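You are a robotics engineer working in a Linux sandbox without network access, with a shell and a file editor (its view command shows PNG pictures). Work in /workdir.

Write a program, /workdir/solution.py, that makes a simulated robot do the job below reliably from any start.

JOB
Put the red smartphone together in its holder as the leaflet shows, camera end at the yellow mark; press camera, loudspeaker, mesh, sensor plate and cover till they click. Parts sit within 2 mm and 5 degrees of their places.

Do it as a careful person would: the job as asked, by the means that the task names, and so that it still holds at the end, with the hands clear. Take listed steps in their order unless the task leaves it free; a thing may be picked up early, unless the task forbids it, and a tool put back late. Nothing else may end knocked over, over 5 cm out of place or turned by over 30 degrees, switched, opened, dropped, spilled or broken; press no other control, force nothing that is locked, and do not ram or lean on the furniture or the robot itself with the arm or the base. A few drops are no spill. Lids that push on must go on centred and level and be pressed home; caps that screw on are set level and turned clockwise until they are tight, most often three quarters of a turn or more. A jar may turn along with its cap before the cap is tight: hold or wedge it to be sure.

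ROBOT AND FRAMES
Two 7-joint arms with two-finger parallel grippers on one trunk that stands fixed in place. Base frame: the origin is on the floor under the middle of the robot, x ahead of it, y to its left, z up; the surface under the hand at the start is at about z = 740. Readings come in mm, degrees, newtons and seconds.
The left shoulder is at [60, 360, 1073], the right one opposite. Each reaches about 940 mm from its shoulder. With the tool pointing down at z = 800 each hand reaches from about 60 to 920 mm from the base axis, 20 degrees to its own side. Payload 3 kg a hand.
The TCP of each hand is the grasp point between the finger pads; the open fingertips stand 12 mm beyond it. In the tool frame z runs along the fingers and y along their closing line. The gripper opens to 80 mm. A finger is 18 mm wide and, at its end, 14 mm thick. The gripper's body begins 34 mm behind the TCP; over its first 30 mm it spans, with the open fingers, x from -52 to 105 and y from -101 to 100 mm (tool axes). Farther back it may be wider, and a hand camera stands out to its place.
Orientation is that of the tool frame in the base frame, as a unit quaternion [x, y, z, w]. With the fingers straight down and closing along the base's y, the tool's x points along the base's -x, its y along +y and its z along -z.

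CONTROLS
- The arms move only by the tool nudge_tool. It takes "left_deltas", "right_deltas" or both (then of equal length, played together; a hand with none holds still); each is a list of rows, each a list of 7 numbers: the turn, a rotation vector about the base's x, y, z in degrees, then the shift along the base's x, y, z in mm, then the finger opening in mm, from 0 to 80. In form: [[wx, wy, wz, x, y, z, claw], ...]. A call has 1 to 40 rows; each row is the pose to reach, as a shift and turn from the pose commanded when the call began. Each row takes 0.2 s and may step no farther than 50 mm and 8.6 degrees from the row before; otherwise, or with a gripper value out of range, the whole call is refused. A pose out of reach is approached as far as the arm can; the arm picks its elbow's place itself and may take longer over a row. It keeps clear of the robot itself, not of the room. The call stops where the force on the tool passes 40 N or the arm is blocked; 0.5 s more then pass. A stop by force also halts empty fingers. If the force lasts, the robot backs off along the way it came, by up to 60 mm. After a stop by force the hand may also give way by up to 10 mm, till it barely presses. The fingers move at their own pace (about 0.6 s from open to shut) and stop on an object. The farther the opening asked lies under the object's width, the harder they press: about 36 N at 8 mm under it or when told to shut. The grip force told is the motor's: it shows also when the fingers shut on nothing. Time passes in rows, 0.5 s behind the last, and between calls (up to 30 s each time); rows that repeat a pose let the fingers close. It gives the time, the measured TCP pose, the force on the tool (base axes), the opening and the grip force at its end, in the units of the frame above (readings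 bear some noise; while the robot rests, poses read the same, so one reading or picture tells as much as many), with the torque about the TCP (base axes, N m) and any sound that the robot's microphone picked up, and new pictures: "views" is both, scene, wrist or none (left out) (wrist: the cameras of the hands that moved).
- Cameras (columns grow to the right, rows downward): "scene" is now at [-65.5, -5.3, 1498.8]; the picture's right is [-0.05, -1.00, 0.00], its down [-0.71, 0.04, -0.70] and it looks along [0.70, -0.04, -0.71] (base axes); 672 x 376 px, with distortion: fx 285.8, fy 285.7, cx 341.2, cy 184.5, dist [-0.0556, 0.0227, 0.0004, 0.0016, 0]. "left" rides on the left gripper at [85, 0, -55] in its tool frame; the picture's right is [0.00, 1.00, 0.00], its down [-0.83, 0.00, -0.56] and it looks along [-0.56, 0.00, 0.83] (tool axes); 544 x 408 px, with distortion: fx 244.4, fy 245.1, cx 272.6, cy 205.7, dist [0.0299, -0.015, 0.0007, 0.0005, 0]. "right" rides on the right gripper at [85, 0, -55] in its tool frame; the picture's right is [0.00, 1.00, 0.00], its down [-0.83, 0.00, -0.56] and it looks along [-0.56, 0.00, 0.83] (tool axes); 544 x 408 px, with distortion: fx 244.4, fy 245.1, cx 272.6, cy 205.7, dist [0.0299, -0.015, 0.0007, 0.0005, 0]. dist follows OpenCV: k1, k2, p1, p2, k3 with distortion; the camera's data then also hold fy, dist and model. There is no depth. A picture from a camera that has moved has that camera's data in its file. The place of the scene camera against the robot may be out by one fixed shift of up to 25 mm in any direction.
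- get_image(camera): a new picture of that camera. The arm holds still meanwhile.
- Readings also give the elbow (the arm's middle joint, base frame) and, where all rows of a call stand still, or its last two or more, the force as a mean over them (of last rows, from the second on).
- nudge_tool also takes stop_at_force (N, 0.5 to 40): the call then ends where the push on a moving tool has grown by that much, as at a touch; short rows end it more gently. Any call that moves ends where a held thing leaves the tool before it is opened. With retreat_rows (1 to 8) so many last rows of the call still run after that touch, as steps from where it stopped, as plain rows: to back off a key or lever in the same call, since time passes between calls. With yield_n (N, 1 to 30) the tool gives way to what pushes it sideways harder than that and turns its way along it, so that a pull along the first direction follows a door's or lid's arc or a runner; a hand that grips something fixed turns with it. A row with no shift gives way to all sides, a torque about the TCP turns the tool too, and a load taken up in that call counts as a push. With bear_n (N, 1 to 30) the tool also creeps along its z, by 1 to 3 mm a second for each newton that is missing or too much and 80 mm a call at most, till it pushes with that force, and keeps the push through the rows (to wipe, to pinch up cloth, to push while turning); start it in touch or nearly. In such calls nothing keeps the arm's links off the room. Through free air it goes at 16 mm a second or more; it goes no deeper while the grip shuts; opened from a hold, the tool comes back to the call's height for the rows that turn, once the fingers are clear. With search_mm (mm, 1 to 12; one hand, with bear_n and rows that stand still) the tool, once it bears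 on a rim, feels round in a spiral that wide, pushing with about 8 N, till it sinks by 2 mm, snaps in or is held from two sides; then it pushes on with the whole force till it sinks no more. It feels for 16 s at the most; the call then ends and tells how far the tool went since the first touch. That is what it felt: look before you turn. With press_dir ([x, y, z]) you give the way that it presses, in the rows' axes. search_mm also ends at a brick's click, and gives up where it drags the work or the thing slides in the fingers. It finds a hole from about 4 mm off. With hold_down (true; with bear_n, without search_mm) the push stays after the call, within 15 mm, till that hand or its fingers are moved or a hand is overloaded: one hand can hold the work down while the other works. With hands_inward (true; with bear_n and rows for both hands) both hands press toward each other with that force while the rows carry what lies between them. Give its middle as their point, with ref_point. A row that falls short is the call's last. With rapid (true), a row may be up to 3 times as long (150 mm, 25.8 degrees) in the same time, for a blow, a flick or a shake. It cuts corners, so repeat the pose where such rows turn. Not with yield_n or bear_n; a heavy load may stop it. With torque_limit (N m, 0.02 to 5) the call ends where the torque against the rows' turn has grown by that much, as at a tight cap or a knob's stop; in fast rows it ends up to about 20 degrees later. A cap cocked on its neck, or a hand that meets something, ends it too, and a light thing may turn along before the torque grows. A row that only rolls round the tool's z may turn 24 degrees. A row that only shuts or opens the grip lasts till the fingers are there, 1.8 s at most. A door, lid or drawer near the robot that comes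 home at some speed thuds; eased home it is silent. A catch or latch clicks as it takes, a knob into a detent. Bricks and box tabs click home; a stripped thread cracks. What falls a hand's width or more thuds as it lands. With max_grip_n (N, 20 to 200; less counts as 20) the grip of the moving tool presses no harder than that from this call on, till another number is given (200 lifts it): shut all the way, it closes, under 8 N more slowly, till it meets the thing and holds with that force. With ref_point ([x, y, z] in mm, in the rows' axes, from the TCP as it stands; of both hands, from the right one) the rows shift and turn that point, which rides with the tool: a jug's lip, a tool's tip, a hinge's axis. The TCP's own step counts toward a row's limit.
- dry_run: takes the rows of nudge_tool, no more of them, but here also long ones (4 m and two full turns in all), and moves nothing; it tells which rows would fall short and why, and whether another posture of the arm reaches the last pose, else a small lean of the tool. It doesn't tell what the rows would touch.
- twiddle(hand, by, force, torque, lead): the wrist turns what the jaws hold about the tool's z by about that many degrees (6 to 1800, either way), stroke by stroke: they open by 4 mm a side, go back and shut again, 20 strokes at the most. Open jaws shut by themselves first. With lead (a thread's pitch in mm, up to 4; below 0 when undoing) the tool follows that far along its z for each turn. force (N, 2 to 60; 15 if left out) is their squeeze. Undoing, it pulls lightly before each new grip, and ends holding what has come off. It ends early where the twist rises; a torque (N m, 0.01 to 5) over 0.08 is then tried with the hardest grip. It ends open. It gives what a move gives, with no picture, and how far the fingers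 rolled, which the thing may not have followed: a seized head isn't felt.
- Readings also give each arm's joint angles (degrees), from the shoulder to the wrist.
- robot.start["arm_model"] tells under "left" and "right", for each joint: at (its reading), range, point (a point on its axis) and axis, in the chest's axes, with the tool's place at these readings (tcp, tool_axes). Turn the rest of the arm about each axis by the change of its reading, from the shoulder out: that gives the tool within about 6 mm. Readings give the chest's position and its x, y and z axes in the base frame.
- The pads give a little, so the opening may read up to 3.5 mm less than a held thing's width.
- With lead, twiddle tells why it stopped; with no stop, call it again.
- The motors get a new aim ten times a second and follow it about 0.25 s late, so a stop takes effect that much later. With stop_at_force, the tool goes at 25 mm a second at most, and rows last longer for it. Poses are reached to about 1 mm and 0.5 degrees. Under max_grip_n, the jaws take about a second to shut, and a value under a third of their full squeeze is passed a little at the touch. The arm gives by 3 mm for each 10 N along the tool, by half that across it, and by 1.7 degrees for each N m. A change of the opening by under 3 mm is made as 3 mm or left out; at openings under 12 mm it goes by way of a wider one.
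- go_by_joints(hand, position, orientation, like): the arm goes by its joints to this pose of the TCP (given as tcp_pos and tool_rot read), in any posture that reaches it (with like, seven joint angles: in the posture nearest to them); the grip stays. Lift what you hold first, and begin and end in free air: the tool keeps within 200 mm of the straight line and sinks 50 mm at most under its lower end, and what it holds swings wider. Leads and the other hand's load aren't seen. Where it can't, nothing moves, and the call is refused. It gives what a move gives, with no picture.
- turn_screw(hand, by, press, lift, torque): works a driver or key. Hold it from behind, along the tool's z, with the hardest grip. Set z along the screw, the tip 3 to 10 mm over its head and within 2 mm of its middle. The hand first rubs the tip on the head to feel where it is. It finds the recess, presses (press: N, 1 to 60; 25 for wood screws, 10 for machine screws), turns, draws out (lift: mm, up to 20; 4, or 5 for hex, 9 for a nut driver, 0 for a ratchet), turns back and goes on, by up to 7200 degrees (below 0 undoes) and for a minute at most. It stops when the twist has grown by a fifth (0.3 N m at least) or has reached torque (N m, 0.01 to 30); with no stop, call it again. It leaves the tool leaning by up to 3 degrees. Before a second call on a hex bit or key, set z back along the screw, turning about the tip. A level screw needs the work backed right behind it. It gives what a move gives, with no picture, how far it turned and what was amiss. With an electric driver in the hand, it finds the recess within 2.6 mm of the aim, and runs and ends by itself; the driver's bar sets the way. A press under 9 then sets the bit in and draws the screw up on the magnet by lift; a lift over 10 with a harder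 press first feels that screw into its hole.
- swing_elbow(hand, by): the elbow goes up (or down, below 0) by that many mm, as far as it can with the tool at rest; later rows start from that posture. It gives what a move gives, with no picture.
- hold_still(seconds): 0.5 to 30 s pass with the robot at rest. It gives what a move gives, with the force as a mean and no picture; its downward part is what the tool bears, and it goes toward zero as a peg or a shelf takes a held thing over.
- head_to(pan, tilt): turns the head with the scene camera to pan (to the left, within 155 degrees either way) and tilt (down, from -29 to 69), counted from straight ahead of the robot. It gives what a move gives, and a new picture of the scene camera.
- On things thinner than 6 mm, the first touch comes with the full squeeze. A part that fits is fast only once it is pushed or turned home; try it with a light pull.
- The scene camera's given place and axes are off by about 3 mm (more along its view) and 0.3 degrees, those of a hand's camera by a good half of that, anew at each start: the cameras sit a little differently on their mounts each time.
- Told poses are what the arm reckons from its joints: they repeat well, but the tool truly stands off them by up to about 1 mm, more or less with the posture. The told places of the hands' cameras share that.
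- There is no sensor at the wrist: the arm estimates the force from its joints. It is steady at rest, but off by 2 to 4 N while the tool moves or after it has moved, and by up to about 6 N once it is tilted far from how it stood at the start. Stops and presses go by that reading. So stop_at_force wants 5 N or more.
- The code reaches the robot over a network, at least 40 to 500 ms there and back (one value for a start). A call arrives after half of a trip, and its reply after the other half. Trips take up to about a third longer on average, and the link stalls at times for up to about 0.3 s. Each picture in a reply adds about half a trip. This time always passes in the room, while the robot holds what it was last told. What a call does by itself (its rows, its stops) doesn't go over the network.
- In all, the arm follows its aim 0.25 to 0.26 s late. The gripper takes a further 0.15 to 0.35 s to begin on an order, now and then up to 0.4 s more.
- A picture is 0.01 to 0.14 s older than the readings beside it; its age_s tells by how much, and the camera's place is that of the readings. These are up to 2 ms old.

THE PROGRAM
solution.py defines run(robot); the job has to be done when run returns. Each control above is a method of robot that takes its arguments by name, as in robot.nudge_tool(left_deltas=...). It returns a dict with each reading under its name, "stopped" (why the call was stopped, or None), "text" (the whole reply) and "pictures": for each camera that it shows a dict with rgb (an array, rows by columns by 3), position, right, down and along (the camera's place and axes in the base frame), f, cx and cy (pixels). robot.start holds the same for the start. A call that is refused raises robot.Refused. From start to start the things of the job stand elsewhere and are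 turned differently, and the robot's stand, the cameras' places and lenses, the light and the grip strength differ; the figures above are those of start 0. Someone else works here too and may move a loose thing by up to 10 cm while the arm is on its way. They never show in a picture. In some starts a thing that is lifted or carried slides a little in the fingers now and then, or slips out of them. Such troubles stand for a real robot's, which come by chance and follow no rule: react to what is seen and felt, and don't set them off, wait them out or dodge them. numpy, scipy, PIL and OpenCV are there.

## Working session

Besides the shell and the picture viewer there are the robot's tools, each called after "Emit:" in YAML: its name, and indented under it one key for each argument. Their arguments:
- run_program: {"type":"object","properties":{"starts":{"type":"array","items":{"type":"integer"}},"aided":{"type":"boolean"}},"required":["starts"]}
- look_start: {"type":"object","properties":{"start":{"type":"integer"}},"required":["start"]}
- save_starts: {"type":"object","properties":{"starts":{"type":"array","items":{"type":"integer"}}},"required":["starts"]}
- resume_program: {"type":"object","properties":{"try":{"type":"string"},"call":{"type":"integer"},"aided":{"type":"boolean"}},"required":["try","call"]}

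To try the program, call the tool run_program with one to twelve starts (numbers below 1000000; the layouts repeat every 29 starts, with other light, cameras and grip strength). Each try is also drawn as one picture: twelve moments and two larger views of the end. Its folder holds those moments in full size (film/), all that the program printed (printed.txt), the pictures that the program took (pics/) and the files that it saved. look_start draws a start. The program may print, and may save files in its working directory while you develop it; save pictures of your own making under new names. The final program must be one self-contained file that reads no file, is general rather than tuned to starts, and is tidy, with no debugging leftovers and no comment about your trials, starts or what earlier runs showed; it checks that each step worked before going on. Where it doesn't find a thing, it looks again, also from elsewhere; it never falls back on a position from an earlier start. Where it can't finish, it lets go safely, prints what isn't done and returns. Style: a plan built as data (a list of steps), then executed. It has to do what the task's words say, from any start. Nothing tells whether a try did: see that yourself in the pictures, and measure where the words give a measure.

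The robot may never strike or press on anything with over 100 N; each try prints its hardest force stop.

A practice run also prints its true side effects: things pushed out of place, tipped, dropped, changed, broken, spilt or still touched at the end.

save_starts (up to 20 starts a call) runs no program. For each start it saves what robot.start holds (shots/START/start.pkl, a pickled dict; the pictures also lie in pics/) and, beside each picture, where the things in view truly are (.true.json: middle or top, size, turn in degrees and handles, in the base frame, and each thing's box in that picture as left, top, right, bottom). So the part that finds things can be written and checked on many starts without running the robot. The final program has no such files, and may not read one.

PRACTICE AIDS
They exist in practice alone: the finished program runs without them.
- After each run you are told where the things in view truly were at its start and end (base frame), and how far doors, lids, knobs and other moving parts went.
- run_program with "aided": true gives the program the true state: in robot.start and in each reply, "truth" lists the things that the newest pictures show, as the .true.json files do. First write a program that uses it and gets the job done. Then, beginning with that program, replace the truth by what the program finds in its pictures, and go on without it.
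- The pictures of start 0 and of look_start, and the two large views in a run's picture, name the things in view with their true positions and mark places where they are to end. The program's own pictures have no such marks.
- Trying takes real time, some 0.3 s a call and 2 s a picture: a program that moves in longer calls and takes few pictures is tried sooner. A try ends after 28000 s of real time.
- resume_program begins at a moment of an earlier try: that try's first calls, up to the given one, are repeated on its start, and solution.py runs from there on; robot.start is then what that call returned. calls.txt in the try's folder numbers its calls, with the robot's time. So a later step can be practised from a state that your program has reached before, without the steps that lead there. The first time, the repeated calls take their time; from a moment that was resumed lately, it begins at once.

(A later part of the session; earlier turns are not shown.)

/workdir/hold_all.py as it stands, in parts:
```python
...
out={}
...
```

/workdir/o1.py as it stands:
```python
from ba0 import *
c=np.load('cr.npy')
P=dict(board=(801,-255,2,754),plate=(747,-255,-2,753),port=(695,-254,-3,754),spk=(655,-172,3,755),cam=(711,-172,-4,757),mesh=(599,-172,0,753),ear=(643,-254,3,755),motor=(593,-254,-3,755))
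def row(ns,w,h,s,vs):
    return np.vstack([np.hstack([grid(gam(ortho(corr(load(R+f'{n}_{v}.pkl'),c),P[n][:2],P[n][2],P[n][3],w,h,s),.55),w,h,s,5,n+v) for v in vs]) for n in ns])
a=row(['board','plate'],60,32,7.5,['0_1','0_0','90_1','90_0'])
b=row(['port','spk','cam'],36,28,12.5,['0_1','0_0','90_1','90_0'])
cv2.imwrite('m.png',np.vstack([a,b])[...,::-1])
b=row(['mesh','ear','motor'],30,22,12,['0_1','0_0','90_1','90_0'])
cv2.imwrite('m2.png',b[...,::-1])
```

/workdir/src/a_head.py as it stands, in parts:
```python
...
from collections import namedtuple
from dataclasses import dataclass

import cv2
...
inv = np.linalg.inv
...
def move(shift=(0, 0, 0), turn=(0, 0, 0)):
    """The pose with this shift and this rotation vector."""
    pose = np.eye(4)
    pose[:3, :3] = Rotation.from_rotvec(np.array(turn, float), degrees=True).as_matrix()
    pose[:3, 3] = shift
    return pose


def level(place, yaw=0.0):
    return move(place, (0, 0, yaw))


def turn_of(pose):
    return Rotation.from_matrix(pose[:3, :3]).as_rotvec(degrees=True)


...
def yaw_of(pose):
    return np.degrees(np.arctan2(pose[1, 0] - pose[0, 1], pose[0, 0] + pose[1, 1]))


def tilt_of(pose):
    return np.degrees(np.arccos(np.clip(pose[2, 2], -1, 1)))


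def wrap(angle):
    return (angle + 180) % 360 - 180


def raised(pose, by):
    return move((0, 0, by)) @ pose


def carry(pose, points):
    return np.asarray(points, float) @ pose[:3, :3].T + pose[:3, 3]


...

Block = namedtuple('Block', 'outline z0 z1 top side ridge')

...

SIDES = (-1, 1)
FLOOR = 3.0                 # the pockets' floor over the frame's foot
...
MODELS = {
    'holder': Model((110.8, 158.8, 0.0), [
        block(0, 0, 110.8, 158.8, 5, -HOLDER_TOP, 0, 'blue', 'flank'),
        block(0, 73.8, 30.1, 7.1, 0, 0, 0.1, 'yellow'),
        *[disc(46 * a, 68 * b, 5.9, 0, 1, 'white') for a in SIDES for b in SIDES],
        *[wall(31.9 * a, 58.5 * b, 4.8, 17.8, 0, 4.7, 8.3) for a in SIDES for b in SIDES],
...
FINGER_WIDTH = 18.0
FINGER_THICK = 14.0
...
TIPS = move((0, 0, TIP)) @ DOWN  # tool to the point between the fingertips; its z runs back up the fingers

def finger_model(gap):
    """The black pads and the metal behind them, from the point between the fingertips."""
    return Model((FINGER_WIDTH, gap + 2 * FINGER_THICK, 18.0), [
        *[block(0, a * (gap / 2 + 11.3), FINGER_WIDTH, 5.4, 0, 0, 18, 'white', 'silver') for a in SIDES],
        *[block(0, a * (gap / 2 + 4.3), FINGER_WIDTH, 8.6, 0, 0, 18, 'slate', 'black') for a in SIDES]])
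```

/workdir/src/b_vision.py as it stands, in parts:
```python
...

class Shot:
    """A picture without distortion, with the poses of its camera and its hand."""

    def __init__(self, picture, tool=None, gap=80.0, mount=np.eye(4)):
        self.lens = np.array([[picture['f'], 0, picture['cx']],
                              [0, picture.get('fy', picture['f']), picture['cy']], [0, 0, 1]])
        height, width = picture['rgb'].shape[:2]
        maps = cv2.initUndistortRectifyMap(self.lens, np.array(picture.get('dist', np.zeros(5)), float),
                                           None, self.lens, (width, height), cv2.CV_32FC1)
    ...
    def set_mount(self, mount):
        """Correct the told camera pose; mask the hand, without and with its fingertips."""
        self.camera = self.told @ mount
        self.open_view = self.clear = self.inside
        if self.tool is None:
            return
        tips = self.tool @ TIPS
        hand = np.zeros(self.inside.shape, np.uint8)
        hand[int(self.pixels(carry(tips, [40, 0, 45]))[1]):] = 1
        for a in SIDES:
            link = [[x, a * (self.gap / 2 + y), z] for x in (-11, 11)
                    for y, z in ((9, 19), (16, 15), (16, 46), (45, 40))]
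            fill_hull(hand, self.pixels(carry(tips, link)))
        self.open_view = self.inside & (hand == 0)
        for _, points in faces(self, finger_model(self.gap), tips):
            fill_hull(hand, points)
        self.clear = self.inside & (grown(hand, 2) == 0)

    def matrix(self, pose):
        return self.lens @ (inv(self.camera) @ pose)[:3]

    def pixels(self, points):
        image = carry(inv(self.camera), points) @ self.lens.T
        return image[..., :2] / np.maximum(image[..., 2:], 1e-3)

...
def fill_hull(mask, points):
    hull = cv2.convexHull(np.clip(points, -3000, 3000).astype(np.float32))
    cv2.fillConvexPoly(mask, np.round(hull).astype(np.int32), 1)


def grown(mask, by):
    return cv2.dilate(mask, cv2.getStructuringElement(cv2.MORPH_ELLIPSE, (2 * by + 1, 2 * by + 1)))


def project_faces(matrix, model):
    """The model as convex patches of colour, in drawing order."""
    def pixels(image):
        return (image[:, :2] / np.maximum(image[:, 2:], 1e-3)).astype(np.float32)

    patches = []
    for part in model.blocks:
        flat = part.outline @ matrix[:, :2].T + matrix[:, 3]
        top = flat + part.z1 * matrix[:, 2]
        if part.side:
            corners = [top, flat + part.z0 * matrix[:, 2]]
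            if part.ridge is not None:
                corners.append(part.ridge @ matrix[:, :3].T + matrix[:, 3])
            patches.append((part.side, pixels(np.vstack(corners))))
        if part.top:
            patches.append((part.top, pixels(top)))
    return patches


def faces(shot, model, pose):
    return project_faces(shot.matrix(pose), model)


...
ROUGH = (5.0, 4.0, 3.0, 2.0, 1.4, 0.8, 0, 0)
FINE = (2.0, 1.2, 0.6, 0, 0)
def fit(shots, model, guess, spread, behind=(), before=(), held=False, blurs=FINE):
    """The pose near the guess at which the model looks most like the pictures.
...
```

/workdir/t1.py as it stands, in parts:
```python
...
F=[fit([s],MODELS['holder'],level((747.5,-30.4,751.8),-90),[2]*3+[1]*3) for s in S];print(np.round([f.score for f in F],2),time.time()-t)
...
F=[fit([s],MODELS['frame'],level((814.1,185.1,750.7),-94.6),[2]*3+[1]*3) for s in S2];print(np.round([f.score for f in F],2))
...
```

```bash
cd /workdir && mkdir -p old && cp -r src old/src1 && mv ba0.py f?.py b?.py g{cov,fit,frame,hold,parts}.py gframe.pkl grid.py hold_all.py o1.py t1.py *.log c?.npy old/ && python3 - <<'E'
s=open('src/a_head.py').read()
a=s.index("Block = namedtuple");b=s.index("SIDES = (-1, 1)")
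s=s[:a]+'''
def outline(x, y, width, length, radius, z):
    """Corners of a level rectangle with rounded corners."""
    radius = min(radius, width / 2 - 1e-3, length / 2 - 1e-3)
    arc = np.radians([0, 22.5, 45, 67.5, 90] if radius > 0 else [45])
    return [[x + sx * (width / 2 - radius) + radius * np.cos(a + k * np.pi / 2),
             y + sy * (length / 2 - radius) + radius * np.sin(a + k * np.pi / 2), z]
            for k, (sx, sy) in enumerate([(1, 1), (-1, 1), (-1, -1), (1, -1)]) for a in arc]


def block(x, y, width, length, radius, z0, z1, top, side=None):
    """A block as patches: each is a colour and the corners of a convex body."""
    foot, lid = (outline(x, y, width, length, radius, z) for z in (z0, z1))
    return [(colour, corners) for colour, corners in ((side, foot + lid), (top, lid)) if colour]


def disc(x, y, diameter, z0, z1, top, side=None):
    return block(x, y, diameter, diameter, diameter, z0, z1, top, side)


def wall(x, y, width, length, z0, z1, peak):
    """A black wall whose top slopes up to a ridge."""
    inset = min(width, length) - 0.01
    return [('black', outline(x, y, width, length, 0, z0) + outline(x, y, width, length, 0, z1)
             + outline(x, y, width - inset, length - inset, 0, peak))]


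class Model:
    """A thing's size (width, length, height) and its patches, lowest first."""

    def __init__(self, size, blocks, symmetric=False):
        self.size, self.symmetric = np.array(size, float), symmetric
        self.patches = [(colour, np.array(corners, float)) for block in blocks for colour, corners in block]


'''+s[b:]
s=s.replace("from dataclasses import dataclass\n","")
a=s.index("def finger_model")
s=s[:a]+'''def finger_model(gap):
    """The black pads and the metal behind them, from the point between the fingertips."""
    def patch(colour, side, xs, profile):
        return colour, [[x, side * (gap / 2 + y), z] for x in xs for y, z in profile]

    near, far, low, high = -9.1, 9.95, 2.95, 16.75
    fingers = []
    for a in SIDES:
        pad = patch('black', a, (near, far), [(0.7, low), (9.3, low), (9.3, high), (0.7, high)])
        dome = patch('black', a, (near + 3.6, far - 3.6), [(0, 0.65), (0, 19.05)])
        fingers.append([patch('silver', a, [near], [(7, low), (14, low), (14.15, high), (7, high)]),
                        patch('white', a, (near, far), [(7.3, high), (18.3, high + 9)]),
                        ('black', pad[1] + dome[1]),
                        patch('slate', a, (near, far), [(0.7, high), (9.3, high)])])
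    return Model((FINGER_WIDTH, gap + 2 * FINGER_THICK, high), fingers)
'''
open('src/a_head.py','w').write(s)

s=open('src/b_vision.py').read()
a=s.index("class Shot");b=s.index("    def matrix(self")
s=s[:a]+'''def told_camera(picture):
    axes = np.stack([picture['right'], picture['down'], picture['along']], axis=1)
    return move(picture['position'], Rotation.from_matrix(axes).as_rotvec(degrees=True))


class Shot:
    """A picture without distortion and its camera's pose; for a hand's camera also the fingers' pose and gap."""

    def __init__(self, picture, camera, tips=None, gap=80.0):
        self.lens = np.array([[picture['f'], 0, picture['cx']],
                              [0, picture.get('fy', picture['f']), picture['cy']], [0, 0, 1]])
        height, width = picture['rgb'].shape[:2]
        maps = cv2.initUndistortRectifyMap(self.lens, np.array(picture.get('dist', np.zeros(5)), float),
                                           None, self.lens, (width, height), cv2.CV_32FC1)
        self.rgb = cv2.remap(picture['rgb'].astype(np.float32), *maps, cv2.INTER_CUBIC,
                             borderMode=cv2.BORDER_REPLICATE)
        self.camera, self.tips, self.gap = camera, tips, gap
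        inside = (maps[0] > 2) & (maps[0] < width - 3) & (maps[1] > 2) & (maps[1] < height - 3)
        self.open_view = self.clear = inside    # all but the hand, with and without the fingertips
        if tips is None:
            return
        hand = np.zeros(inside.shape, np.uint8)
        hand[int(self.pixels(carry(tips, [40, 0, 45]))[1]) - 3:] = 1
        for a in SIDES:
            link = [[x, a * (gap / 2 + y), z] for x in (-11, 11) for y, z in ((9, 19), (16, 15), (16, 46), (45, 40))]
            fill_hull(hand, self.pixels(carry(tips, link)))
        self.open_view = inside & (hand == 0)
        for _, points in faces(self, finger_model(gap), tips):
            fill_hull(hand, points)
        self.clear = inside & (grown(hand, 2) == 0)

'''+s[b:]
a=s.index("def project_faces");b=s.index("def faces(")
s=s[:a]+'''def project_faces(matrix, model):
    """The model's patches in pixels, in drawing order."""
    images = [(colour, corners @ matrix[:, :3].T + matrix[:, 3]) for colour, corners in model.patches]
    return [(colour, (image[:, :2] / np.maximum(image[:, 2:], 1e-3)).astype(np.float32)) for colour, image in images]


'''+s[b:]
open('src/b_vision.py','w').write(s)
E
cat > src/c_arm.py <<'E'


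# ---------------------------------------------------------------- arms

ROW_SHIFT, ROW_TURN = 45.0, 8.0     # the longest step of one row
WRIST_BACK, WRIST_SIDE, STRETCH = 219.0, 88.0, 712.0    # wrist from the fingertips; its reach from the shoulder
YAW_RANGE = {'left': (-200, 110), 'right': (-110, 200)}  # from the direction in which the arm points


def swing_and_yaw(tips):
    """The fingers' lean from upright, as a rotation vector, and their yaw."""
    axis = np.cross([0, 0, 1], tips[:3, 2])
    swing = axis / (np.linalg.norm(axis) + 1e-12) * tilt_of(tips)
    return swing, yaw_of(move(turn=-swing) @ tips)


class Arm:
    """One arm, steered by the pose of the point between its fingertips."""

    def __init__(self, robot, side):
        self.robot, self.side = robot, side
        start = robot.start
        self.shoulder = (np.array(start['chest position'])
                         + np.array(start['arm_model'][side]['point'][1]) @ np.array(start['chest axes']))
        self.note(start)
        self.opening = 80.0
        self.mount = inv(self.tips) @ told_camera(start['pictures'][side])

    def note(self, reply):
        def reading(name):
            return np.array(reply[f'{self.side}_{name}'], float)

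        tool = move(reading('tcp_pos'), Rotation.from_quat(reading('tool_rot')).as_rotvec(degrees=True))
        self.reply, self.tips = reply, tool @ TIPS
        self.gap, self.force = float(reading('grip_width')), reading('ft_force')

    def wrist_yaw(self, tips):
        """The yaw of this pose as the wrist would count it, and how far that is inside the wrist's range."""
        toward = tips[:2, 3] + WRIST_BACK * tips[:2, 2] - self.shoulder[:2]
        low, high = np.degrees(np.arctan2(toward[1], toward[0])) + np.array(YAW_RANGE[self.side])
        middle = (low + high) / 2
        offset = wrap(swing_and_yaw(tips)[1] - middle)
        return middle + offset, high - middle - abs(offset)

    def reaches(self, tips):
        shoulder = carry(inv(tips), self.shoulder)
        stretch = np.hypot(shoulder[2] - WRIST_BACK, np.hypot(*shoulder[:2]) - WRIST_SIDE)
        return stretch <= STRETCH and self.wrist_yaw(tips)[1] >= 0

    def line(self, start, end, step=ROW_SHIFT):
        """Poses from start to end, the wrist turning the way that it can."""
        a, b = (np.r_[pose[:3, 3], swing_and_yaw(pose)[0], self.wrist_yaw(pose)[0]] for pose in (start, end))
        turn = np.linalg.norm(b[3:6] - a[3:6]) + abs(b[6] - a[6])
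        count = int(np.ceil(max(np.linalg.norm(b[:3] - a[:3]) / step, turn / ROW_TURN, 1)))
        return [move(p[:3], p[3:6]) @ level((0, 0, 0), p[6]) for p in np.linspace(a, b, count + 1)[1:]]

    def play(self, poses, opening=None, **options):
        """Run through the poses; ends early where the robot stops the call."""
        self.opening = self.opening if opening is None else float(np.clip(opening, 0, 80))
        while poses:
            now = self.tips @ inv(TIPS)
            rows = []
            for pose in poses[:40]:
                tool = pose @ inv(TIPS)
                rows.append([*turn_of(tool @ inv(now)), *(tool[:3, 3] - now[:3, 3]), self.opening])
                if np.linalg.norm(rows[-1][:3]) > 150:
                    break
            poses = poses[len(rows):]
            self.note(self.robot.nudge_tool(**{f'{self.side}_deltas': np.round(rows, 3).tolist()},
                                            **{k: v for k, v in options.items() if k != 'views' or not poses}))
            if self.reply['stopped']:
                break
        return self.reply

    def go(self, *stations, opening=None, step=ROW_SHIFT, rest=1, **options):
        poses = [self.tips]
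        for station in stations:
            poses += self.line(poses[-1], station, step)
        return self.play(poses[1:] + poses[-1:] * rest, opening, **options)

    def shot(self):
        pictures = self.reply.get('pictures') or {}
        if self.side not in pictures:
            pictures = self.robot.get_image(camera=self.side)['pictures']
        return Shot(pictures[self.side], self.tips @ self.mount, self.tips, self.gap)

    def calibrate(self, pictures):
        """Shift the camera on its mount till the open fingers appear where they are."""
        for blurs in (ROUGH, FINE):
            shots = [Shot(picture, self.mount, np.eye(4), gap) for picture, gap in pictures]
            seen = fit(shots, finger_model(pictures[0][1]), np.eye(4), [20, 20, 20, 0, 0, 0], held=True, blurs=blurs)
            self.mount = inv(seen.pose) @ self.mount
        return seen.score
E
cat > devhooks.py <<'E'


# ---- development helpers
import pickle, time
np.set_printoptions(precision=2, suppress=True, linewidth=200)
def desc(T): return np.r_[T[:3,3],Rotation.from_matrix(T[:3,:3]).as_euler('xyz',degrees=True)].round(2)
def extra(o): return ' | '.join(l for l in o['text'].split('\n') if l and not l.startswith(('left_','right_','chest','head','time','truth')))[:300]
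class Logged:
    def __init__(s, robot):
        s.r=robot; s.start=robot.start; s.Refused=robot.Refused; s.n=0; s.log=open('log.txt','w'); s.t0=time.time(); s.truth={}; s.see(robot.start)
    def see(s,o):
        for t in o.get('truth',[]) or []: s.truth[t['name']]=t
    def __getattr__(s,name):
        def call(**kw):
            t=time.time(); o=getattr(s.r,name)(**kw); s.n+=1; s.see(o)
            side='left' if 'left_deltas' in kw or kw.get('hand')=='left' else 'right'
            rows=kw.get(side+'_deltas')
            k={a:b for a,b in kw.items() if not a.endswith('deltas')}
            print(f"#{s.n} {name} {side} t={o.get('time_s')} real={time.time()-s.t0:.0f}/{time.time()-t:.1f}", (len(rows),np.array(rows[-1])) if rows else '', k, 'at',o.get(side+'_tcp_pos'),'F',o.get(side+'_ft_force'),'w',o.get(side+'_grip_width'),o.get(side+'_finger_force'),extra(o) if name!='get_image' else '',file=s.log,flush=True)
            return o
        return call
SHOTS=[0]
def keep(shot,name):
    SHOTS[0]+=1
    d=dict(shot.__dict__);d['rgb']=np.clip(shot.rgb,0,255).round().astype(np.uint8);d['clear']=np.packbits(shot.clear);d['open_view']=np.packbits(shot.open_view)
    pickle.dump(d,open(f's{SHOTS[0]:03d}_{name.replace(" ","_")}.pkl','wb'));return shot
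E
cat > dev.py <<'E'
import pickle,sys,os
os.environ.setdefault('OMP_NUM_THREADS','1');os.environ.setdefault('OPENBLAS_NUM_THREADS','1')
import glob
for f in sorted(glob.glob('/workdir/src/[a-e]_*.py')): exec(compile(open(f).read(),f,'exec'))
np.set_printoptions(precision=2,suppress=True,linewidth=200)
def load(f):
    d=pickle.load(open(glob.glob(f)[0],'rb'));s=Shot.__new__(Shot);s.__dict__.update(d);s.rgb=s.rgb.astype(np.float32)
    for k in('clear','open_view'): setattr(s,k,np.unpackbits(d[k])[:s.rgb[...,0].size].reshape(s.rgb.shape[:2])>0)
    return s
def desc(T): return np.r_[T[:3,3],Rotation.from_matrix(T[:3,:3]).as_euler('xyz',degrees=True)].round(2)
def overlay(shot,items,sc=3,box=None,g=1.0,pad=14,mask=None,text=None):
    P=[p for m,T in items for p in faces(shot,m,T)]
    if box is None:
        A=np.vstack([p for _,p in faces(shot,*items[-1])]);lo=np.maximum(A.min(0)-pad,0).astype(int);hi=np.minimum(A.max(0)+pad,shot.rgb.shape[1::-1]).astype(int);box=(*lo,*hi)
    x0,y0,x1,y1=box
    src=shot.rgb*g
    if mask is not None: src=src*(0.5+0.5*mask[...,None])
    im=cv2.resize((255*np.clip(src[y0:y1,x0:x1]/255,0,1)**.7).astype(np.uint8),None,fx=sc,fy=sc,interpolation=cv2.INTER_CUBIC)
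    for _,p in P:
        h=cv2.convexHull(p)[:,0];cv2.polylines(im,[np.clip(((h-[x0,y0]+.5)*sc-.5)*16,-1e6,1e6).astype(np.int32)],True,(0,255,0),1,cv2.LINE_AA,4)
    if shot.tips is not None: im=im[::-1,::-1].copy()
    if text: cv2.putText(im,text,(3,14),0,.5,(255,255,0),1,cv2.LINE_AA)
    return im
def sheet(vis,f='m.png',W=1800):
    rows=[];cur=[]
    for v in vis:
        v=v[:,:W]
        if sum(c.shape[1]+2 for c in cur)+v.shape[1]>W: rows.append(cur);cur=[]
        cur.append(v)
    rows.append(cur);out=[]
    W=max(sum(c.shape[1]+2 for c in r) for r in rows)
    for r in rows:
        h=max(c.shape[0] for c in r);im=np.zeros((h+2,W,3),np.uint8);x=0
        for c in r: im[:c.shape[0],x:x+c.shape[1]]=c;x+=c.shape[1]+2
        out.append(im)
    cv2.imwrite(f,np.vstack(out)[...,::-1])
E
cat > x1.py <<'E'
def run(robot):
    robot=Logged(robot)
    L,R=Arm(robot,'left'),Arm(robot,'right')
    L.go(level((600,330,1000)))
    R.go(level((700,-30,850)),views='wrist'); p=[(R.reply['pictures']['right'],R.gap)]
    print('cal',R.calibrate(p),desc(R.mount))
    H=level((747.5,-30.4,752),-90);S=[]
    for T in (level((790,-30,775)),level((750,-30,770)),level((750,-30,770),90)):
        R.go(T,views='wrist');s=keep(R.shot(),'holder');F=fit([s],MODELS['holder'],H,[3,3,3,1,1,3],blurs=ROUGH);print(desc(F.pose),F.score)
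    R.go(level((750,-30,765)),opening=0,rest=4)
    for d in ([.3,0,0],[.3,0,0],[.3,0,0],[-.3,0,0],[-.3,0,0],[0,.3,0],[0,.3,0],[0,-.3,0],[0,0,.3],[0,0,-.3],[0,0,-.3],[0,0,0]):
        a=R.tips;R.go(move(d)@R.tips);print(d,(R.tips-a)[:3,3],turn_of(R.tips@inv(a)),R.force)
    R.go(level((750,-30,757)))
    for k in range(10):
        R.go(move([0,0,-1])@R.tips if k<3 else move([0,0,-1])@R.tips);print(desc(R.tips),R.force)
    R.go(level((750,-30,760)))
    R.go(level((750,-30,745)),step=1,stop_at_force=6,rest=0);print(desc(R.tips),R.force,extra(R.reply))
    R.go(level((750,-30,760)))
    R.go(level((750,-30,745)),step=3,stop_at_force=6,rest=0);print(desc(R.tips),R.force,extra(R.reply))
    R.go(level((750,-30,760)),opening=40,rest=4)
    R.go(level((750,-30,745)),step=.5,stop_at_force=5,rest=0);print(desc(R.tips),R.force,extra(R.reply))
    R.go(level((750,-30,765)),opening=0,rest=4)
    T=move((750,-30,762),(0,-15,0));R.go(T)
    R.go(raised(T,-15),step=.5,stop_at_force=5,rest=0);print(desc(R.tips),R.force,extra(R.reply))
    T=move((750,-30,762),(10,0,0));R.go(T)
    R.go(raised(T,-15),step=.5,stop_at_force=5,rest=0);print(desc(R.tips),R.force,extra(R.reply))
    R.go(level((750,-30,800)))
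E
cat > mk.sh <<'E'
#!/bin/bash
# mk.sh experiment.py  -> development build
cat src/[a-e]_*.py devhooks.py "$@" > solution.py
E
chmod +x mk.sh; ./mk.sh x1.py; python3 -c "import solution"
```

```text
(no output)
```

Emit:
run_program:
  starts: [0]
  aided: true

```text
start 0: the program ran to its end; ended at 68 s after 41 calls; force stops 0; side effects: none; picture: runs/007_start0/film.png
truly, at the start (base frame, mm): compact phone frame middle [814.0, 185.0, 752.0], turned -95.0 degrees; earpiece middle [643.0, -254.0, 752.0], turned -87.0 degrees; vibration motor middle [593.0, -254.0, 752.0], turned -93.0 degrees; charging port board middle [695.0, -254.0, 752.0], turned -93.0 degrees; small main board middle [801.0, -255.0, 752.0], turned -88.0 degrees; compact battery middle [785.0, -173.0, 753.0], turned -92.0 degrees; twin camera middle [711.0, -172.0, 753.0], turned -94.0 degrees; loudspeaker middle [655.0, -172.0, 752.0], turned -87.0 degrees; slotted speaker mesh middle [599.0, -172.0, 751.0], turned -90.0 degrees; fingerprint sensor plate middle [747.0, -255.0, 750.0], turned -92.0 degrees; compact back cover middle [630.0, 78.0, 745.0], turned 35.0 degrees; new small screen middle [640.0, -370.0, 752.0], turned -90.0 degrees; parts mat middle [728.0, -370.0, 745.0], turned -90.0 degrees; parts mat middle [695.0, -214.0, 745.0], turned -90.0 degrees; keypad middle [712.0, -505.0, 762.0], turned -90.0 degrees; front cover middle [738.0, -505.0, 760.0], turned -90.0 degrees
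truly, at the end (base frame, mm): compact phone frame middle [814.0, 185.0, 752.0], turned -95.0 degrees; charging port board middle [695.0, -254.0, 752.0], turned -93.0 degrees; small main board middle [801.0, -255.0, 752.0], turned -88.0 degrees; compact battery middle [785.0, -173.0, 753.0], turned -92.0 degrees; twin camera middle [711.0, -172.0, 753.0], turned -94.0 degrees; loudspeaker middle [655.0, -172.0, 752.0], turned -87.0 degrees; fingerprint sensor plate middle [747.0, -255.0, 750.0], turned -92.0 degrees; compact back cover middle [630.0, 78.0, 745.0], turned 35.0 degrees; parts mat middle [695.0, -214.0, 745.0], turned -90.0 degrees; parts mat middle [809.0, 141.0, 745.0], turned -97.0 degrees; leaflet middle [1049.0, -45.0, 873.0], turned -81.0 degrees; parts mat middle [728.0, -370.0, 745.0], turned -90.0 degrees; new small screen middle [640.0, -370.0, 752.0], turned -90.0 degrees
 0.2] [ 0.  0. -0.] [ 0.6 -0.4 -1.2]
[0, 0.3, 0] [ 0.  -0.1 -0.2] [ 0.  0. -0.] [ 0.5 -0.4 -1.2]
[0, 0.3, 0] [-0.4  1.2 -0.3] [ 0.  0. -0.] [ 0.4 -0.2 -0.9]
[0, -0.3, 0] [ 0.1 -0.1  0.1] [ 0.  0. -0.] [ 0.4 -0.3 -1. ]
[0, 0, 0.3] [ 0.   0.  -0.1] [ 0.  0. -0.] [ 0.5 -0.3 -1.1]
[0, 0, -0.3] [0. 0. 0.] [ 0.  0. -0.] [ 0.3 -0.3 -1. ]
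[0, 0, -0.3] [0. 0. 0.] [ 0.  0. -0.] [ 0.4 -0.4 -1. ]
[0, 0, 0] [0. 0. 0.] [ 0.  0. -0.] [ 0.5 -0.4 -1. ]
[750.22 -30.45 756.2    0.23  -0.11  -0.11] [ 1.5 -0.7 -1.5]
[750.32 -30.25 755.     0.23  -0.11  -0.11] [ 1.4 -0.5 -1.2]
[750.02 -30.25 754.2    0.23  -0.11  -0.11] [ 1.8 -0.2 -1.6]
[750.22 -30.25 753.     0.23  -0.11  -0.11] [ 1.9 -0.2 -1.8]
[750.22 -30.35 752.     0.23  -0.11  -0.11] [ 1.8 -0.1 -1.2]
[750.32 -30.35 751.9    0.23  -0.11  -0.11] [ 2.1 -0.2  0.7]
[750.32 -30.38 751.8    0.11  -0.11  -0.11] [ 1.2 -0.7  3.2]
[750.32 -30.38 751.8    0.11  -0.11  -0.11] [ 0.3 -1.1  5.3]
[750.32 -30.28 751.8    0.11  -0.11  -0.11] [-0.5 -1.6  6.9]
[750.3  -30.28 751.8    0.11   0.    -0.11] [-1.7 -1.9  8.8]
[750.   -30.2  752.1   -0.    -0.     0.34] [ 1.8  0.4 -0.2] right joints allow a turn about the tool's z of: [100.0, -250.0] | stopped in row 7 (right hand): the force on the tool changed by as much as was asked; the commanded pose now lies on the row's line, as far along as the tool got
[749.8  -30.3  751.9   -0.     0.    -0.23] [ 0.5  1.  -0.6] right joints allow a turn about the tool's z of: [100.0, -250.0] | stopped in row 5 (right hand): the force on the tool changed by as much as was asked; the commanded pose now lies on the row's line, as far along as the tool got
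[750.1  -30.1  751.9   -0.    -0.     0.34] [ 0.4  0.8 -1.1] right joints allow a turn about the tool's z of: [100.0, -250.0] | stopped in row 23 (right hand): the force on the tool changed by as much as was asked; the commanded pose now lies on the row's line, as far along as the tool got
[749.95 -30.72 753.99  -0.15 -14.7    0.25] [0.  2.2 0.1] right joints allow a turn about the tool's z of: [110.0, -270.0] | stopped in row 22 (right hand): the force on the tool changed by as much as was asked; the commanded pose now lies on the row's line, as far along as the tool got
[750.15 -29.57 754.39  10.21  -0.24   0.09] [ 2.4 -0.1 -0.3] right joints allow a turn about the tool's z of: [110.0, -250.0] | stopped in row 23 (right hand): the force on the tool changed by as much as was asked; the commanded pose now lies on the row's line, as far along as the tool got
```

```bash
cd /workdir; head -12 runs/007_start0/printed.txt; cut -c1-260 runs/007_start0/log.txt | sed -n '1,6p;30,41p'
```

```text
cal 0.6566324348683541 [-86.17  -2.31  69.91 145.7   -0.1   90.11]
[747.38 -30.2  752.19  -0.35   0.23 -89.82] 0.5551632896373131
[747.45 -29.77 751.85  -0.15   0.23 -89.86] 0.26248145236492426
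[746.96 -30.57 752.18  -0.28  -0.   -89.51] 0.3001172488346232
[0.3, 0, 0] [-0.1  0.  -0.1] [ 0.  0. -0.] [-0.5  0.3 -0.5]
[0.3, 0, 0] [0. 0. 0.] [ 0.  0. -0.] [-0.4  0.3 -0.4]
[0.3, 0, 0] [ 1.  -0.3  0. ] [ 0.  0. -0.] [-0.2  0.2 -0.4]
[-0.3, 0, 0] [0.  0.  0.2] [ 0.  0. -0.] [-0.2  0.2 -0.6]
[-0.3, 0, 0] [-0.9  0.   0.2] [ 0.  0. -0.] [ 0.6 -0.4 -1.2]
[0, 0.3, 0] [ 0.  -0.1 -0.2] [ 0.  0. -0.] [ 0.5 -0.4 -1.2]
[0, 0.3, 0] [-0.4  1.2 -0.3] [ 0.  0. -0.] [ 0.4 -0.2 -0.9]
[0, -0.3, 0] [ 0.1 -0.1  0.1] [ 0.  0. -0.] [ 0.4 -0.3 -1. ]
#1 nudge_tool left t=1.6 real=0/0.4 (5, array([ -0. ,   0. ,   0. , -52.6, 129.9, -45.5,  80. ])) {} at [599.4, 330.0, 1011.8] F [0.4, -0.5, -0.5] w 80.0 0.2 left joints allow a turn about the tool's z of: [210.0, -110.0]
#2 nudge_tool right t=4.7 real=1/1.0 (9, array([   0.  ,   -0.12,    0.  ,   89.4 ,  297.6 , -174.4 ,   80.  ])) {'views': 'wrist'} at [700.1, -31.0, 862.9] F [-0.5, 1.2, -1.3] w 80.0 0.0 right joints allow a turn about the tool's z of: [110.0, -260.0]
#3 nudge_tool right t=7.2 real=2/0.8 (4, array([  0. ,   0. ,   0. ,  89.9,   1. , -75.9,  80. ])) {'views': 'wrist'} at [790.3, -29.2, 786.3] F [0.9, 0.3, -1.0] w 80.0 0.1 right joints allow a turn about the tool's z of: [100.0, -240.0]
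#4 nudge_tool right t=9.4 real=4/0.8 (2, array([  0.  ,  -0.12,   0.  , -40.3 ,  -0.8 ,  -4.3 ,  80.  ])) {'views': 'wrist'} at [749.7, -29.7, 781.4] F [0.4, -0.1, -0.6] w 80.0 0.1 right joints allow a turn about the tool's z of: [100.0, -250.0]
#5 nudge_tool right t=13.7 real=6/1.2 (13, array([-0.27,  0.09, 90.  ,  0.3 , -0.3 ,  0.6 , 80.  ])) {'views': 'wrist'} at [750.1, -30.0, 782.2] F [-0.5, 0.4, -0.7] w 80.0 0.0 right joints allow a turn about the tool's z of: [190.0, -160.0]
#6 nudge_tool right t=18.2 real=8/1.0 (16, array([  0.26,   0.13, -90.16,  -0.1 ,   0.  ,  -5.2 ,   0.  ])) {} at [750.3, -30.0, 777.3] F [-0.6, 0.4, -0.5] w 0.0 27.8 right joints allow a turn about the tool's z of: [100.0, -250.0]
#30 nudge_tool right t=41.0 real=14/0.2 (2, array([-0.12, -0.  ,  0.12, -0.3 ,  0.3 ,  8.2 ,  0.  ])) {} at [750.2, -30.4, 766.7] F [1.1, -0.4, -1.3] w 0.0 27.9 right joints allow a turn about the tool's z of: [100.0, -250.0]
#31 nudge_tool right t=43.1 real=15/0.5 (10, array([ 0.34, -0.  ,  0.12, -0.2 ,  0.4 , -9.7 ,  0.  ])) {'stop_at_force': 6} at [750.0, -30.2, 764.1] F [1.8, 0.4, -0.2] w 0.0 28.0 right joints allow a turn about the tool's z of: [100.0, -250.0] | stopped in row
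#32 nudge_tool right t=44.0 real=15/0.4 (2, array([-0.  ,  0.  , -0.34,  0.  ,  0.2 ,  7.9 ,  0.  ])) {} at [749.8, -30.2, 771.6] F [0.6, 0.6, -1.9] w 0.0 27.7 right joints allow a turn about the tool's z of: [100.0, -250.0]
#33 nudge_tool right t=45.6 real=15/0.4 (5, array([  0.  ,  -0.  ,   0.23,   0.2 ,   0.2 , -14.6 ,   0.  ])) {'stop_at_force': 6} at [749.8, -30.3, 763.9] F [0.5, 1.0, -0.6] w 0.0 28.3 right joints allow a turn about the tool's z of: [100.0, -250.0] | stopped 
#34 nudge_tool right t=47.1 real=16/0.3 (5, array([ 0.  , -0.  ,  0.23,  0.2 ,  0.3 ,  8.1 , 40.  ])) {} at [750.5, -29.3, 771.6] F [-0.5, 1.3, -0.7] w 40.0 0.1 right joints allow a turn about the tool's z of: [100.0, -250.0]
#35 nudge_tool right t=52.4 real=17/1.1 (30, array([ -0.  ,   0.  ,  -0.34,  -0.5 ,  -0.7 , -14.6 ,  40.  ])) {'stop_at_force': 5} at [750.1, -30.1, 763.9] F [0.4, 0.8, -1.1] w 40.0 0.0 right joints allow a turn about the tool's z of: [100.0, -250.0] | stopped
#36 nudge_tool right t=53.9 real=17/0.5 (5, array([-0.  ,  0.  , -0.34, -0.1 ,  0.1 , 13.1 ,  0.  ])) {} at [749.7, -29.5, 776.6] F [0.3, -0.1, -0.4] w 0.0 27.7 right joints allow a turn about the tool's z of: [100.0, -250.0]
#37 nudge_tool right t=55.0 real=18/0.3 (3, array([ -0.03, -15.  ,   0.23,  -2.81,  -0.5 ,  -3.01,   0.  ])) {} at [747.4, -30.2, 773.9] F [-0.1, 0.3, -0.4] w 0.0 27.9 right joints allow a turn about the tool's z of: [110.0, -270.0]
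#38 nudge_tool right t=60.0 real=19/1.0 (31, array([  0.07,  -0.18,   0.36,  -0.51,   0.2 , -15.31,   0.  ])) {'stop_at_force': 5} at [746.9, -30.7, 765.6] F [0.0, 2.2, 0.1] w 0.0 28.2 right joints allow a turn about the tool's z of: [110.0, -270.0] | stopped 
#39 nudge_tool right t=61.4 real=19/0.5 (4, array([10.06, 14.69,  1.05,  3.1 , -1.38,  8.22,  0.  ])) {} at [750.4, -31.8, 773.6] F [1.2, 0.8, -0.3] w 0.0 27.6 right joints allow a turn about the tool's z of: [110.0, -250.0]
#40 nudge_tool right t=66.5 real=20/1.0 (30, array([ -0.33,   0.2 ,   0.36,  -0.4 ,  -0.28, -14.78,   0.  ])) {'stop_at_force': 5} at [750.1, -31.7, 766.2] F [2.4, -0.1, -0.3] w 0.0 27.6 right joints allow a turn about the tool's z of: [110.0, -250.0] | stoppe
#41 nudge_tool right t=67.6 real=20/0.4 (3, array([-10.21,   0.23,  -0.12,  -0.1 ,   1.7 ,  45.8 ,   0.  ])) {} at [749.8, -30.4, 812.0] F [0.5, -0.3, -1.7] w 0.0 28.0 right joints allow a turn about the tool's z of: [100.0, -250.0]
```

```bash
cd /workdir && cat > x2.py <<'E'
def run(robot):
    robot=Logged(robot)
    L,R=Arm(robot,'left'),Arm(robot,'right')
    R.go(level((750,-30,790),90));R.go(level((750,-30,775),90))
    c=R.tips[:3,3].copy();c0=c.copy()
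    def step(*ds,rest=1):
        nonlocal c
        rows=[[0,0,0,*map(float,d),80] for d in ds];rows+=rows[-1:]*rest
        R.note(robot.nudge_tool(right_deltas=rows));c=c+ds[-1];return R.tips[:3,3]-c
    for ax in (0,1):
        out=[]
        for sgn in (1,-1):
            for k in range(16):
                step(np.eye(3)[ax]*.2*sgn);out.append(R.tips[:3,3]-c0)
        print('ax',ax);print(np.array(out).T.round(1))
    print('updown');print(np.array([step([0,0,5],[0,0,0]) for k in range(12)]).T.round(1))
    print('outback y');print(np.array([step([0,3,0],[0,0,0]) for k in range(12)]).T.round(1))
    print('outback -y');print(np.array([step([0,-3,0],[0,0,0]) for k in range(12)]).T.round(1))
    print('outback x');print(np.array([step([3,0,0],[0,0,0]) for k in range(12)]).T.round(1))
    print('wait');print(np.array([step([0,0,0],rest=8) for k in range(4)]).T.round(1))
    print('down');print(np.array([step([0,0,-1]) for k in range(12)]).T.round(1))
    print('up');print(np.array([step([0,0,1],[0,0,2],[0,0,3]) for k in range(12)]).T.round(1))
E
./mk.sh x2.py
```

```text
(no output)
```

Emit:
run_program:
  starts: [0]
  aided: true

```text
start 0: the program ran to its end; ended at 158 s after 142 calls; force stops 0; side effects: none; picture: runs/008_start0/film.png
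truly, at the start (base frame, mm): compact phone frame middle [814.0, 185.0, 752.0], turned -95.0 degrees; earpiece middle [643.0, -254.0, 752.0], turned -87.0 degrees; vibration motor middle [593.0, -254.0, 752.0], turned -93.0 degrees; charging port board middle [695.0, -254.0, 752.0], turned -93.0 degrees; small main board middle [801.0, -255.0, 752.0], turned -88.0 degrees; compact battery middle [785.0, -173.0, 753.0], turned -92.0 degrees; twin camera middle [711.0, -172.0, 753.0], turned -94.0 degrees; loudspeaker middle [655.0, -172.0, 752.0], turned -87.0 degrees; slotted speaker mesh middle [599.0, -172.0, 751.0], turned -90.0 degrees; fingerprint sensor plate middle [747.0, -255.0, 750.0], turned -92.0 degrees; compact back cover middle [630.0, 78.0, 745.0], turned 35.0 degrees; new small screen middle [640.0, -370.0, 752.0], turned -90.0 degrees; parts mat middle [728.0, -370.0, 745.0], turned -90.0 degrees; parts mat middle [695.0, -214.0, 745.0], turned -90.0 degrees; keypad middle [712.0, -505.0, 762.0], turned -90.0 degrees; front cover middle [738.0, -505.0, 760.0], turned -90.0 degrees
truly, at the end (base frame, mm): compact phone frame middle [814.0, 185.0, 752.0], turned -95.0 degrees; charging port board middle [695.0, -254.0, 752.0], turned -93.0 degrees; small main board middle [801.0, -255.0, 752.0], turned -88.0 degrees; compact battery middle [785.0, -173.0, 753.0], turned -92.0 degrees; twin camera middle [711.0, -172.0, 753.0], turned -94.0 degrees; loudspeaker middle [655.0, -172.0, 752.0], turned -87.0 degrees; fingerprint sensor plate middle [747.0, -255.0, 750.0], turned -92.0 degrees; compact back cover middle [630.0, 78.0, 745.0], turned 35.0 degrees; parts mat middle [695.0, -214.0, 745.0], turned -90.0 degrees; parts mat middle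 [809.0, 141.0, 745.0], turned -97.0 degrees; leaflet middle [1049.0, -45.0, 873.0], turned -81.0 degrees; parts mat middle [728.0, -370.0, 745.0], turned -90.0 degrees; new small screen middle [640.0, -370.0, 752.0], turned -90.0 degrees
ax 0
[[ 0.   0.   1.   1.   1.   1.   1.   2.   2.   2.   2.   2.   3.   3.1  3.1  3.1  3.1  3.1  3.1  3.1  2.3  2.3  2.3  2.3  1.4  1.4  1.4  1.4  1.4  0.3  0.3  0.3]
 [ 0.1  0.1 -0.2 -0.2 -0.2 -0.2 -0.2  0.4  0.4  0.4  0.4  0.4  0.6  0.6  0.6  0.6  0.6  0.6  0.6  0.6  0.4  0.5  0.5  0.5  0.4  0.4  0.4  0.4  0.4  0.6  0.6  0.6]
 [ 0.1  0.  -0.1  0.2  0.1  0.1  0.1  0.6  0.5  0.5  0.5  0.5  0.2  0.3  0.3  0.3  0.3  0.3  0.3  0.3  0.3  0.3  0.3  0.3  0.4  0.2  0.3  0.3  0.3  0.2  0.1  0.2]]
ax 1
[[0.3 0.3 0.2 0.3 0.2 0.3 0.2 0.6 0.6 0.6 0.6 0.6 0.3 0.4 0.4 0.4 0.4 0.4 0.4 0.4 0.4 0.4 0.4 0.3 0.3 0.5 0.5 0.5 0.5 0.5 0.5 0.5]
 [0.6 0.6 1.5 1.5 1.5 1.5 1.5 2.3 2.3 2.3 2.3 2.3 3.4 3.3 3.3 3.3 3.3 3.3 3.3 3.3 2.3 2.4 2.4 2.4 2.4 1.  1.1 1.1 1.1 1.1 1.1 0.2]
 [0.2 0.2 0.4 0.5 0.5 0.5 0.5 0.1 0.2 0.2 0.2 0.2 0.3 0.4 0.4 0.4 0.4 0.4 0.4 0.4 0.3 0.2 0.3 0.2 0.2 0.3 0.4 0.4 0.3 0.4 0.4 0.4]]
updown
[[ 0.6  0.7 -0.4  0.4  0.2  0.2  0.5  0.5  0.6  0.   0.1  0.1]
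 [ 0.3  0.5  0.6  0.6  0.5  0.4  0.5  0.5  0.5  0.5  0.6  0.6]
 [ 0.9  0.2  0.5 -0.3  0.5  0.1  0.3  0.7  0.5  0.   0.5  0.8]]
outback y
[[0.  0.2 0.3 0.2 0.3 0.3 0.  0.  0.  0.2 0.1 0.2]
 [0.5 0.6 0.9 0.3 0.5 0.7 0.3 0.5 0.6 0.7 0.2 0.4]
 [0.4 0.6 0.6 0.6 0.7 0.7 0.5 0.4 0.4 0.5 0.3 0.6]]
outback -y
[[ 0.3 -0.1 -0.2 -0.1 -0.2 -0.1 -0.3  0.1 -0.1  0.   0.1  0.1]
 [ 0.1  0.1  0.5  0.3  0.6  0.4  0.5  0.3  0.7  0.5  0.3  0.1]
 [ 0.5  0.3  0.2  0.4  0.2  0.3  0.8  0.5  0.4  0.5  0.6  0.6]]
outback x
[[ 0.2 -0.3  0.   0.2  0.2  0.  -0.2  0.1  0.1  0.3  0.3  0.2]
 [ 0.4  0.4  0.3  0.2  0.   0.8  0.6  0.4  0.3 -0.1 -0.1  0.7]
 [ 0.9 -0.   0.4  0.5  0.5  0.9  0.7  0.6  0.7  0.1  0.4  1.1]]
wait
[[0.2 0.2 0.2 0.2]
 [0.7 0.7 0.7 0.7]
 [1.  1.  1.  1. ]]
down
[[0.  0.1 0.2 0.  0.1 0.1 0.2 0.2 0.  0.2 0.1 0.3]
 [0.8 0.7 0.6 0.8 0.6 0.6 0.7 0.5 0.6 0.5 0.5 0.9]
 [0.4 0.4 0.2 0.3 0.4 0.2 0.2 0.3 0.4 0.4 0.3 0.3]]
up
[[ 0.2  0.2  0.  -0.1 -0.1 -0.1 -0.1  0.  -0.1  0.  -0.1 -0.1]
 [ 0.5  0.4  0.2  0.   0.2  0.3  0.3  0.2  0.4  0.2  0.1  0.1]
 [ 0.4  0.6  0.   0.4  0.1  0.6  0.9  0.5  0.2  0.7 -0.2  0.2]]
```

```bash
cd /workdir && cat runs/008_start0/printed.txt | sed 's/  */ /g'
```

```text
ax 0
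[[ 0. 0. 1. 1. 1. 1. 1. 2. 2. 2. 2. 2. 3. 3.1 3.1 3.1 3.1 3.1 3.1 3.1 2.3 2.3 2.3 2.3 1.4 1.4 1.4 1.4 1.4 0.3 0.3 0.3]
 [ 0.1 0.1 -0.2 -0.2 -0.2 -0.2 -0.2 0.4 0.4 0.4 0.4 0.4 0.6 0.6 0.6 0.6 0.6 0.6 0.6 0.6 0.4 0.5 0.5 0.5 0.4 0.4 0.4 0.4 0.4 0.6 0.6 0.6]
 [ 0.1 0. -0.1 0.2 0.1 0.1 0.1 0.6 0.5 0.5 0.5 0.5 0.2 0.3 0.3 0.3 0.3 0.3 0.3 0.3 0.3 0.3 0.3 0.3 0.4 0.2 0.3 0.3 0.3 0.2 0.1 0.2]]
ax 1
[[0.3 0.3 0.2 0.3 0.2 0.3 0.2 0.6 0.6 0.6 0.6 0.6 0.3 0.4 0.4 0.4 0.4 0.4 0.4 0.4 0.4 0.4 0.4 0.3 0.3 0.5 0.5 0.5 0.5 0.5 0.5 0.5]
 [0.6 0.6 1.5 1.5 1.5 1.5 1.5 2.3 2.3 2.3 2.3 2.3 3.4 3.3 3.3 3.3 3.3 3.3 3.3 3.3 2.3 2.4 2.4 2.4 2.4 1. 1.1 1.1 1.1 1.1 1.1 0.2]
 [0.2 0.2 0.4 0.5 0.5 0.5 0.5 0.1 0.2 0.2 0.2 0.2 0.3 0.4 0.4 0.4 0.4 0.4 0.4 0.4 0.3 0.2 0.3 0.2 0.2 0.3 0.4 0.4 0.3 0.4 0.4 0.4]]
updown
[[ 0.6 0.7 -0.4 0.4 0.2 0.2 0.5 0.5 0.6 0. 0.1 0.1]
 [ 0.3 0.5 0.6 0.6 0.5 0.4 0.5 0.5 0.5 0.5 0.6 0.6]
 [ 0.9 0.2 0.5 -0.3 0.5 0.1 0.3 0.7 0.5 0. 0.5 0.8]]
outback y
[[0. 0.2 0.3 0.2 0.3 0.3 0. 0. 0. 0.2 0.1 0.2]
 [0.5 0.6 0.9 0.3 0.5 0.7 0.3 0.5 0.6 0.7 0.2 0.4]
 [0.4 0.6 0.6 0.6 0.7 0.7 0.5 0.4 0.4 0.5 0.3 0.6]]
outback -y
[[ 0.3 -0.1 -0.2 -0.1 -0.2 -0.1 -0.3 0.1 -0.1 0. 0.1 0.1]
 [ 0.1 0.1 0.5 0.3 0.6 0.4 0.5 0.3 0.7 0.5 0.3 0.1]
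 [ 0.5 0.3 0.2 0.4 0.2 0.3 0.8 0.5 0.4 0.5 0.6 0.6]]
outback x
[[ 0.2 -0.3 0. 0.2 0.2 0. -0.2 0.1 0.1 0.3 0.3 0.2]
 [ 0.4 0.4 0.3 0.2 0. 0.8 0.6 0.4 0.3 -0.1 -0.1 0.7]
 [ 0.9 -0. 0.4 0.5 0.5 0.9 0.7 0.6 0.7 0.1 0.4 1.1]]
wait
[[0.2 0.2 0.2 0.2]
 [0.7 0.7 0.7 0.7]
 [1. 1. 1. 1. ]]
down
[[0. 0.1 0.2 0. 0.1 0.1 0.2 0.2 0. 0.2 0.1 0.3]
 [0.8 0.7 0.6 0.8 0.6 0.6 0.7 0.5 0.6 0.5 0.5 0.9]
 [0.4 0.4 0.2 0.3 0.4 0.2 0.2 0.3 0.4 0.4 0.3 0.3]]
up
[[ 0.2 0.2 0. -0.1 -0.1 -0.1 -0.1 0. -0.1 0. -0.1 -0.1]
 [ 0.5 0.4 0.2 0. 0.2 0.3 0.3 0.2 0.4 0.2 0.1 0.1]
 [ 0.4 0.6 0. 0.4 0.1 0.6 0.9 0.5 0.2 0.7 -0.2 0.2]]
```

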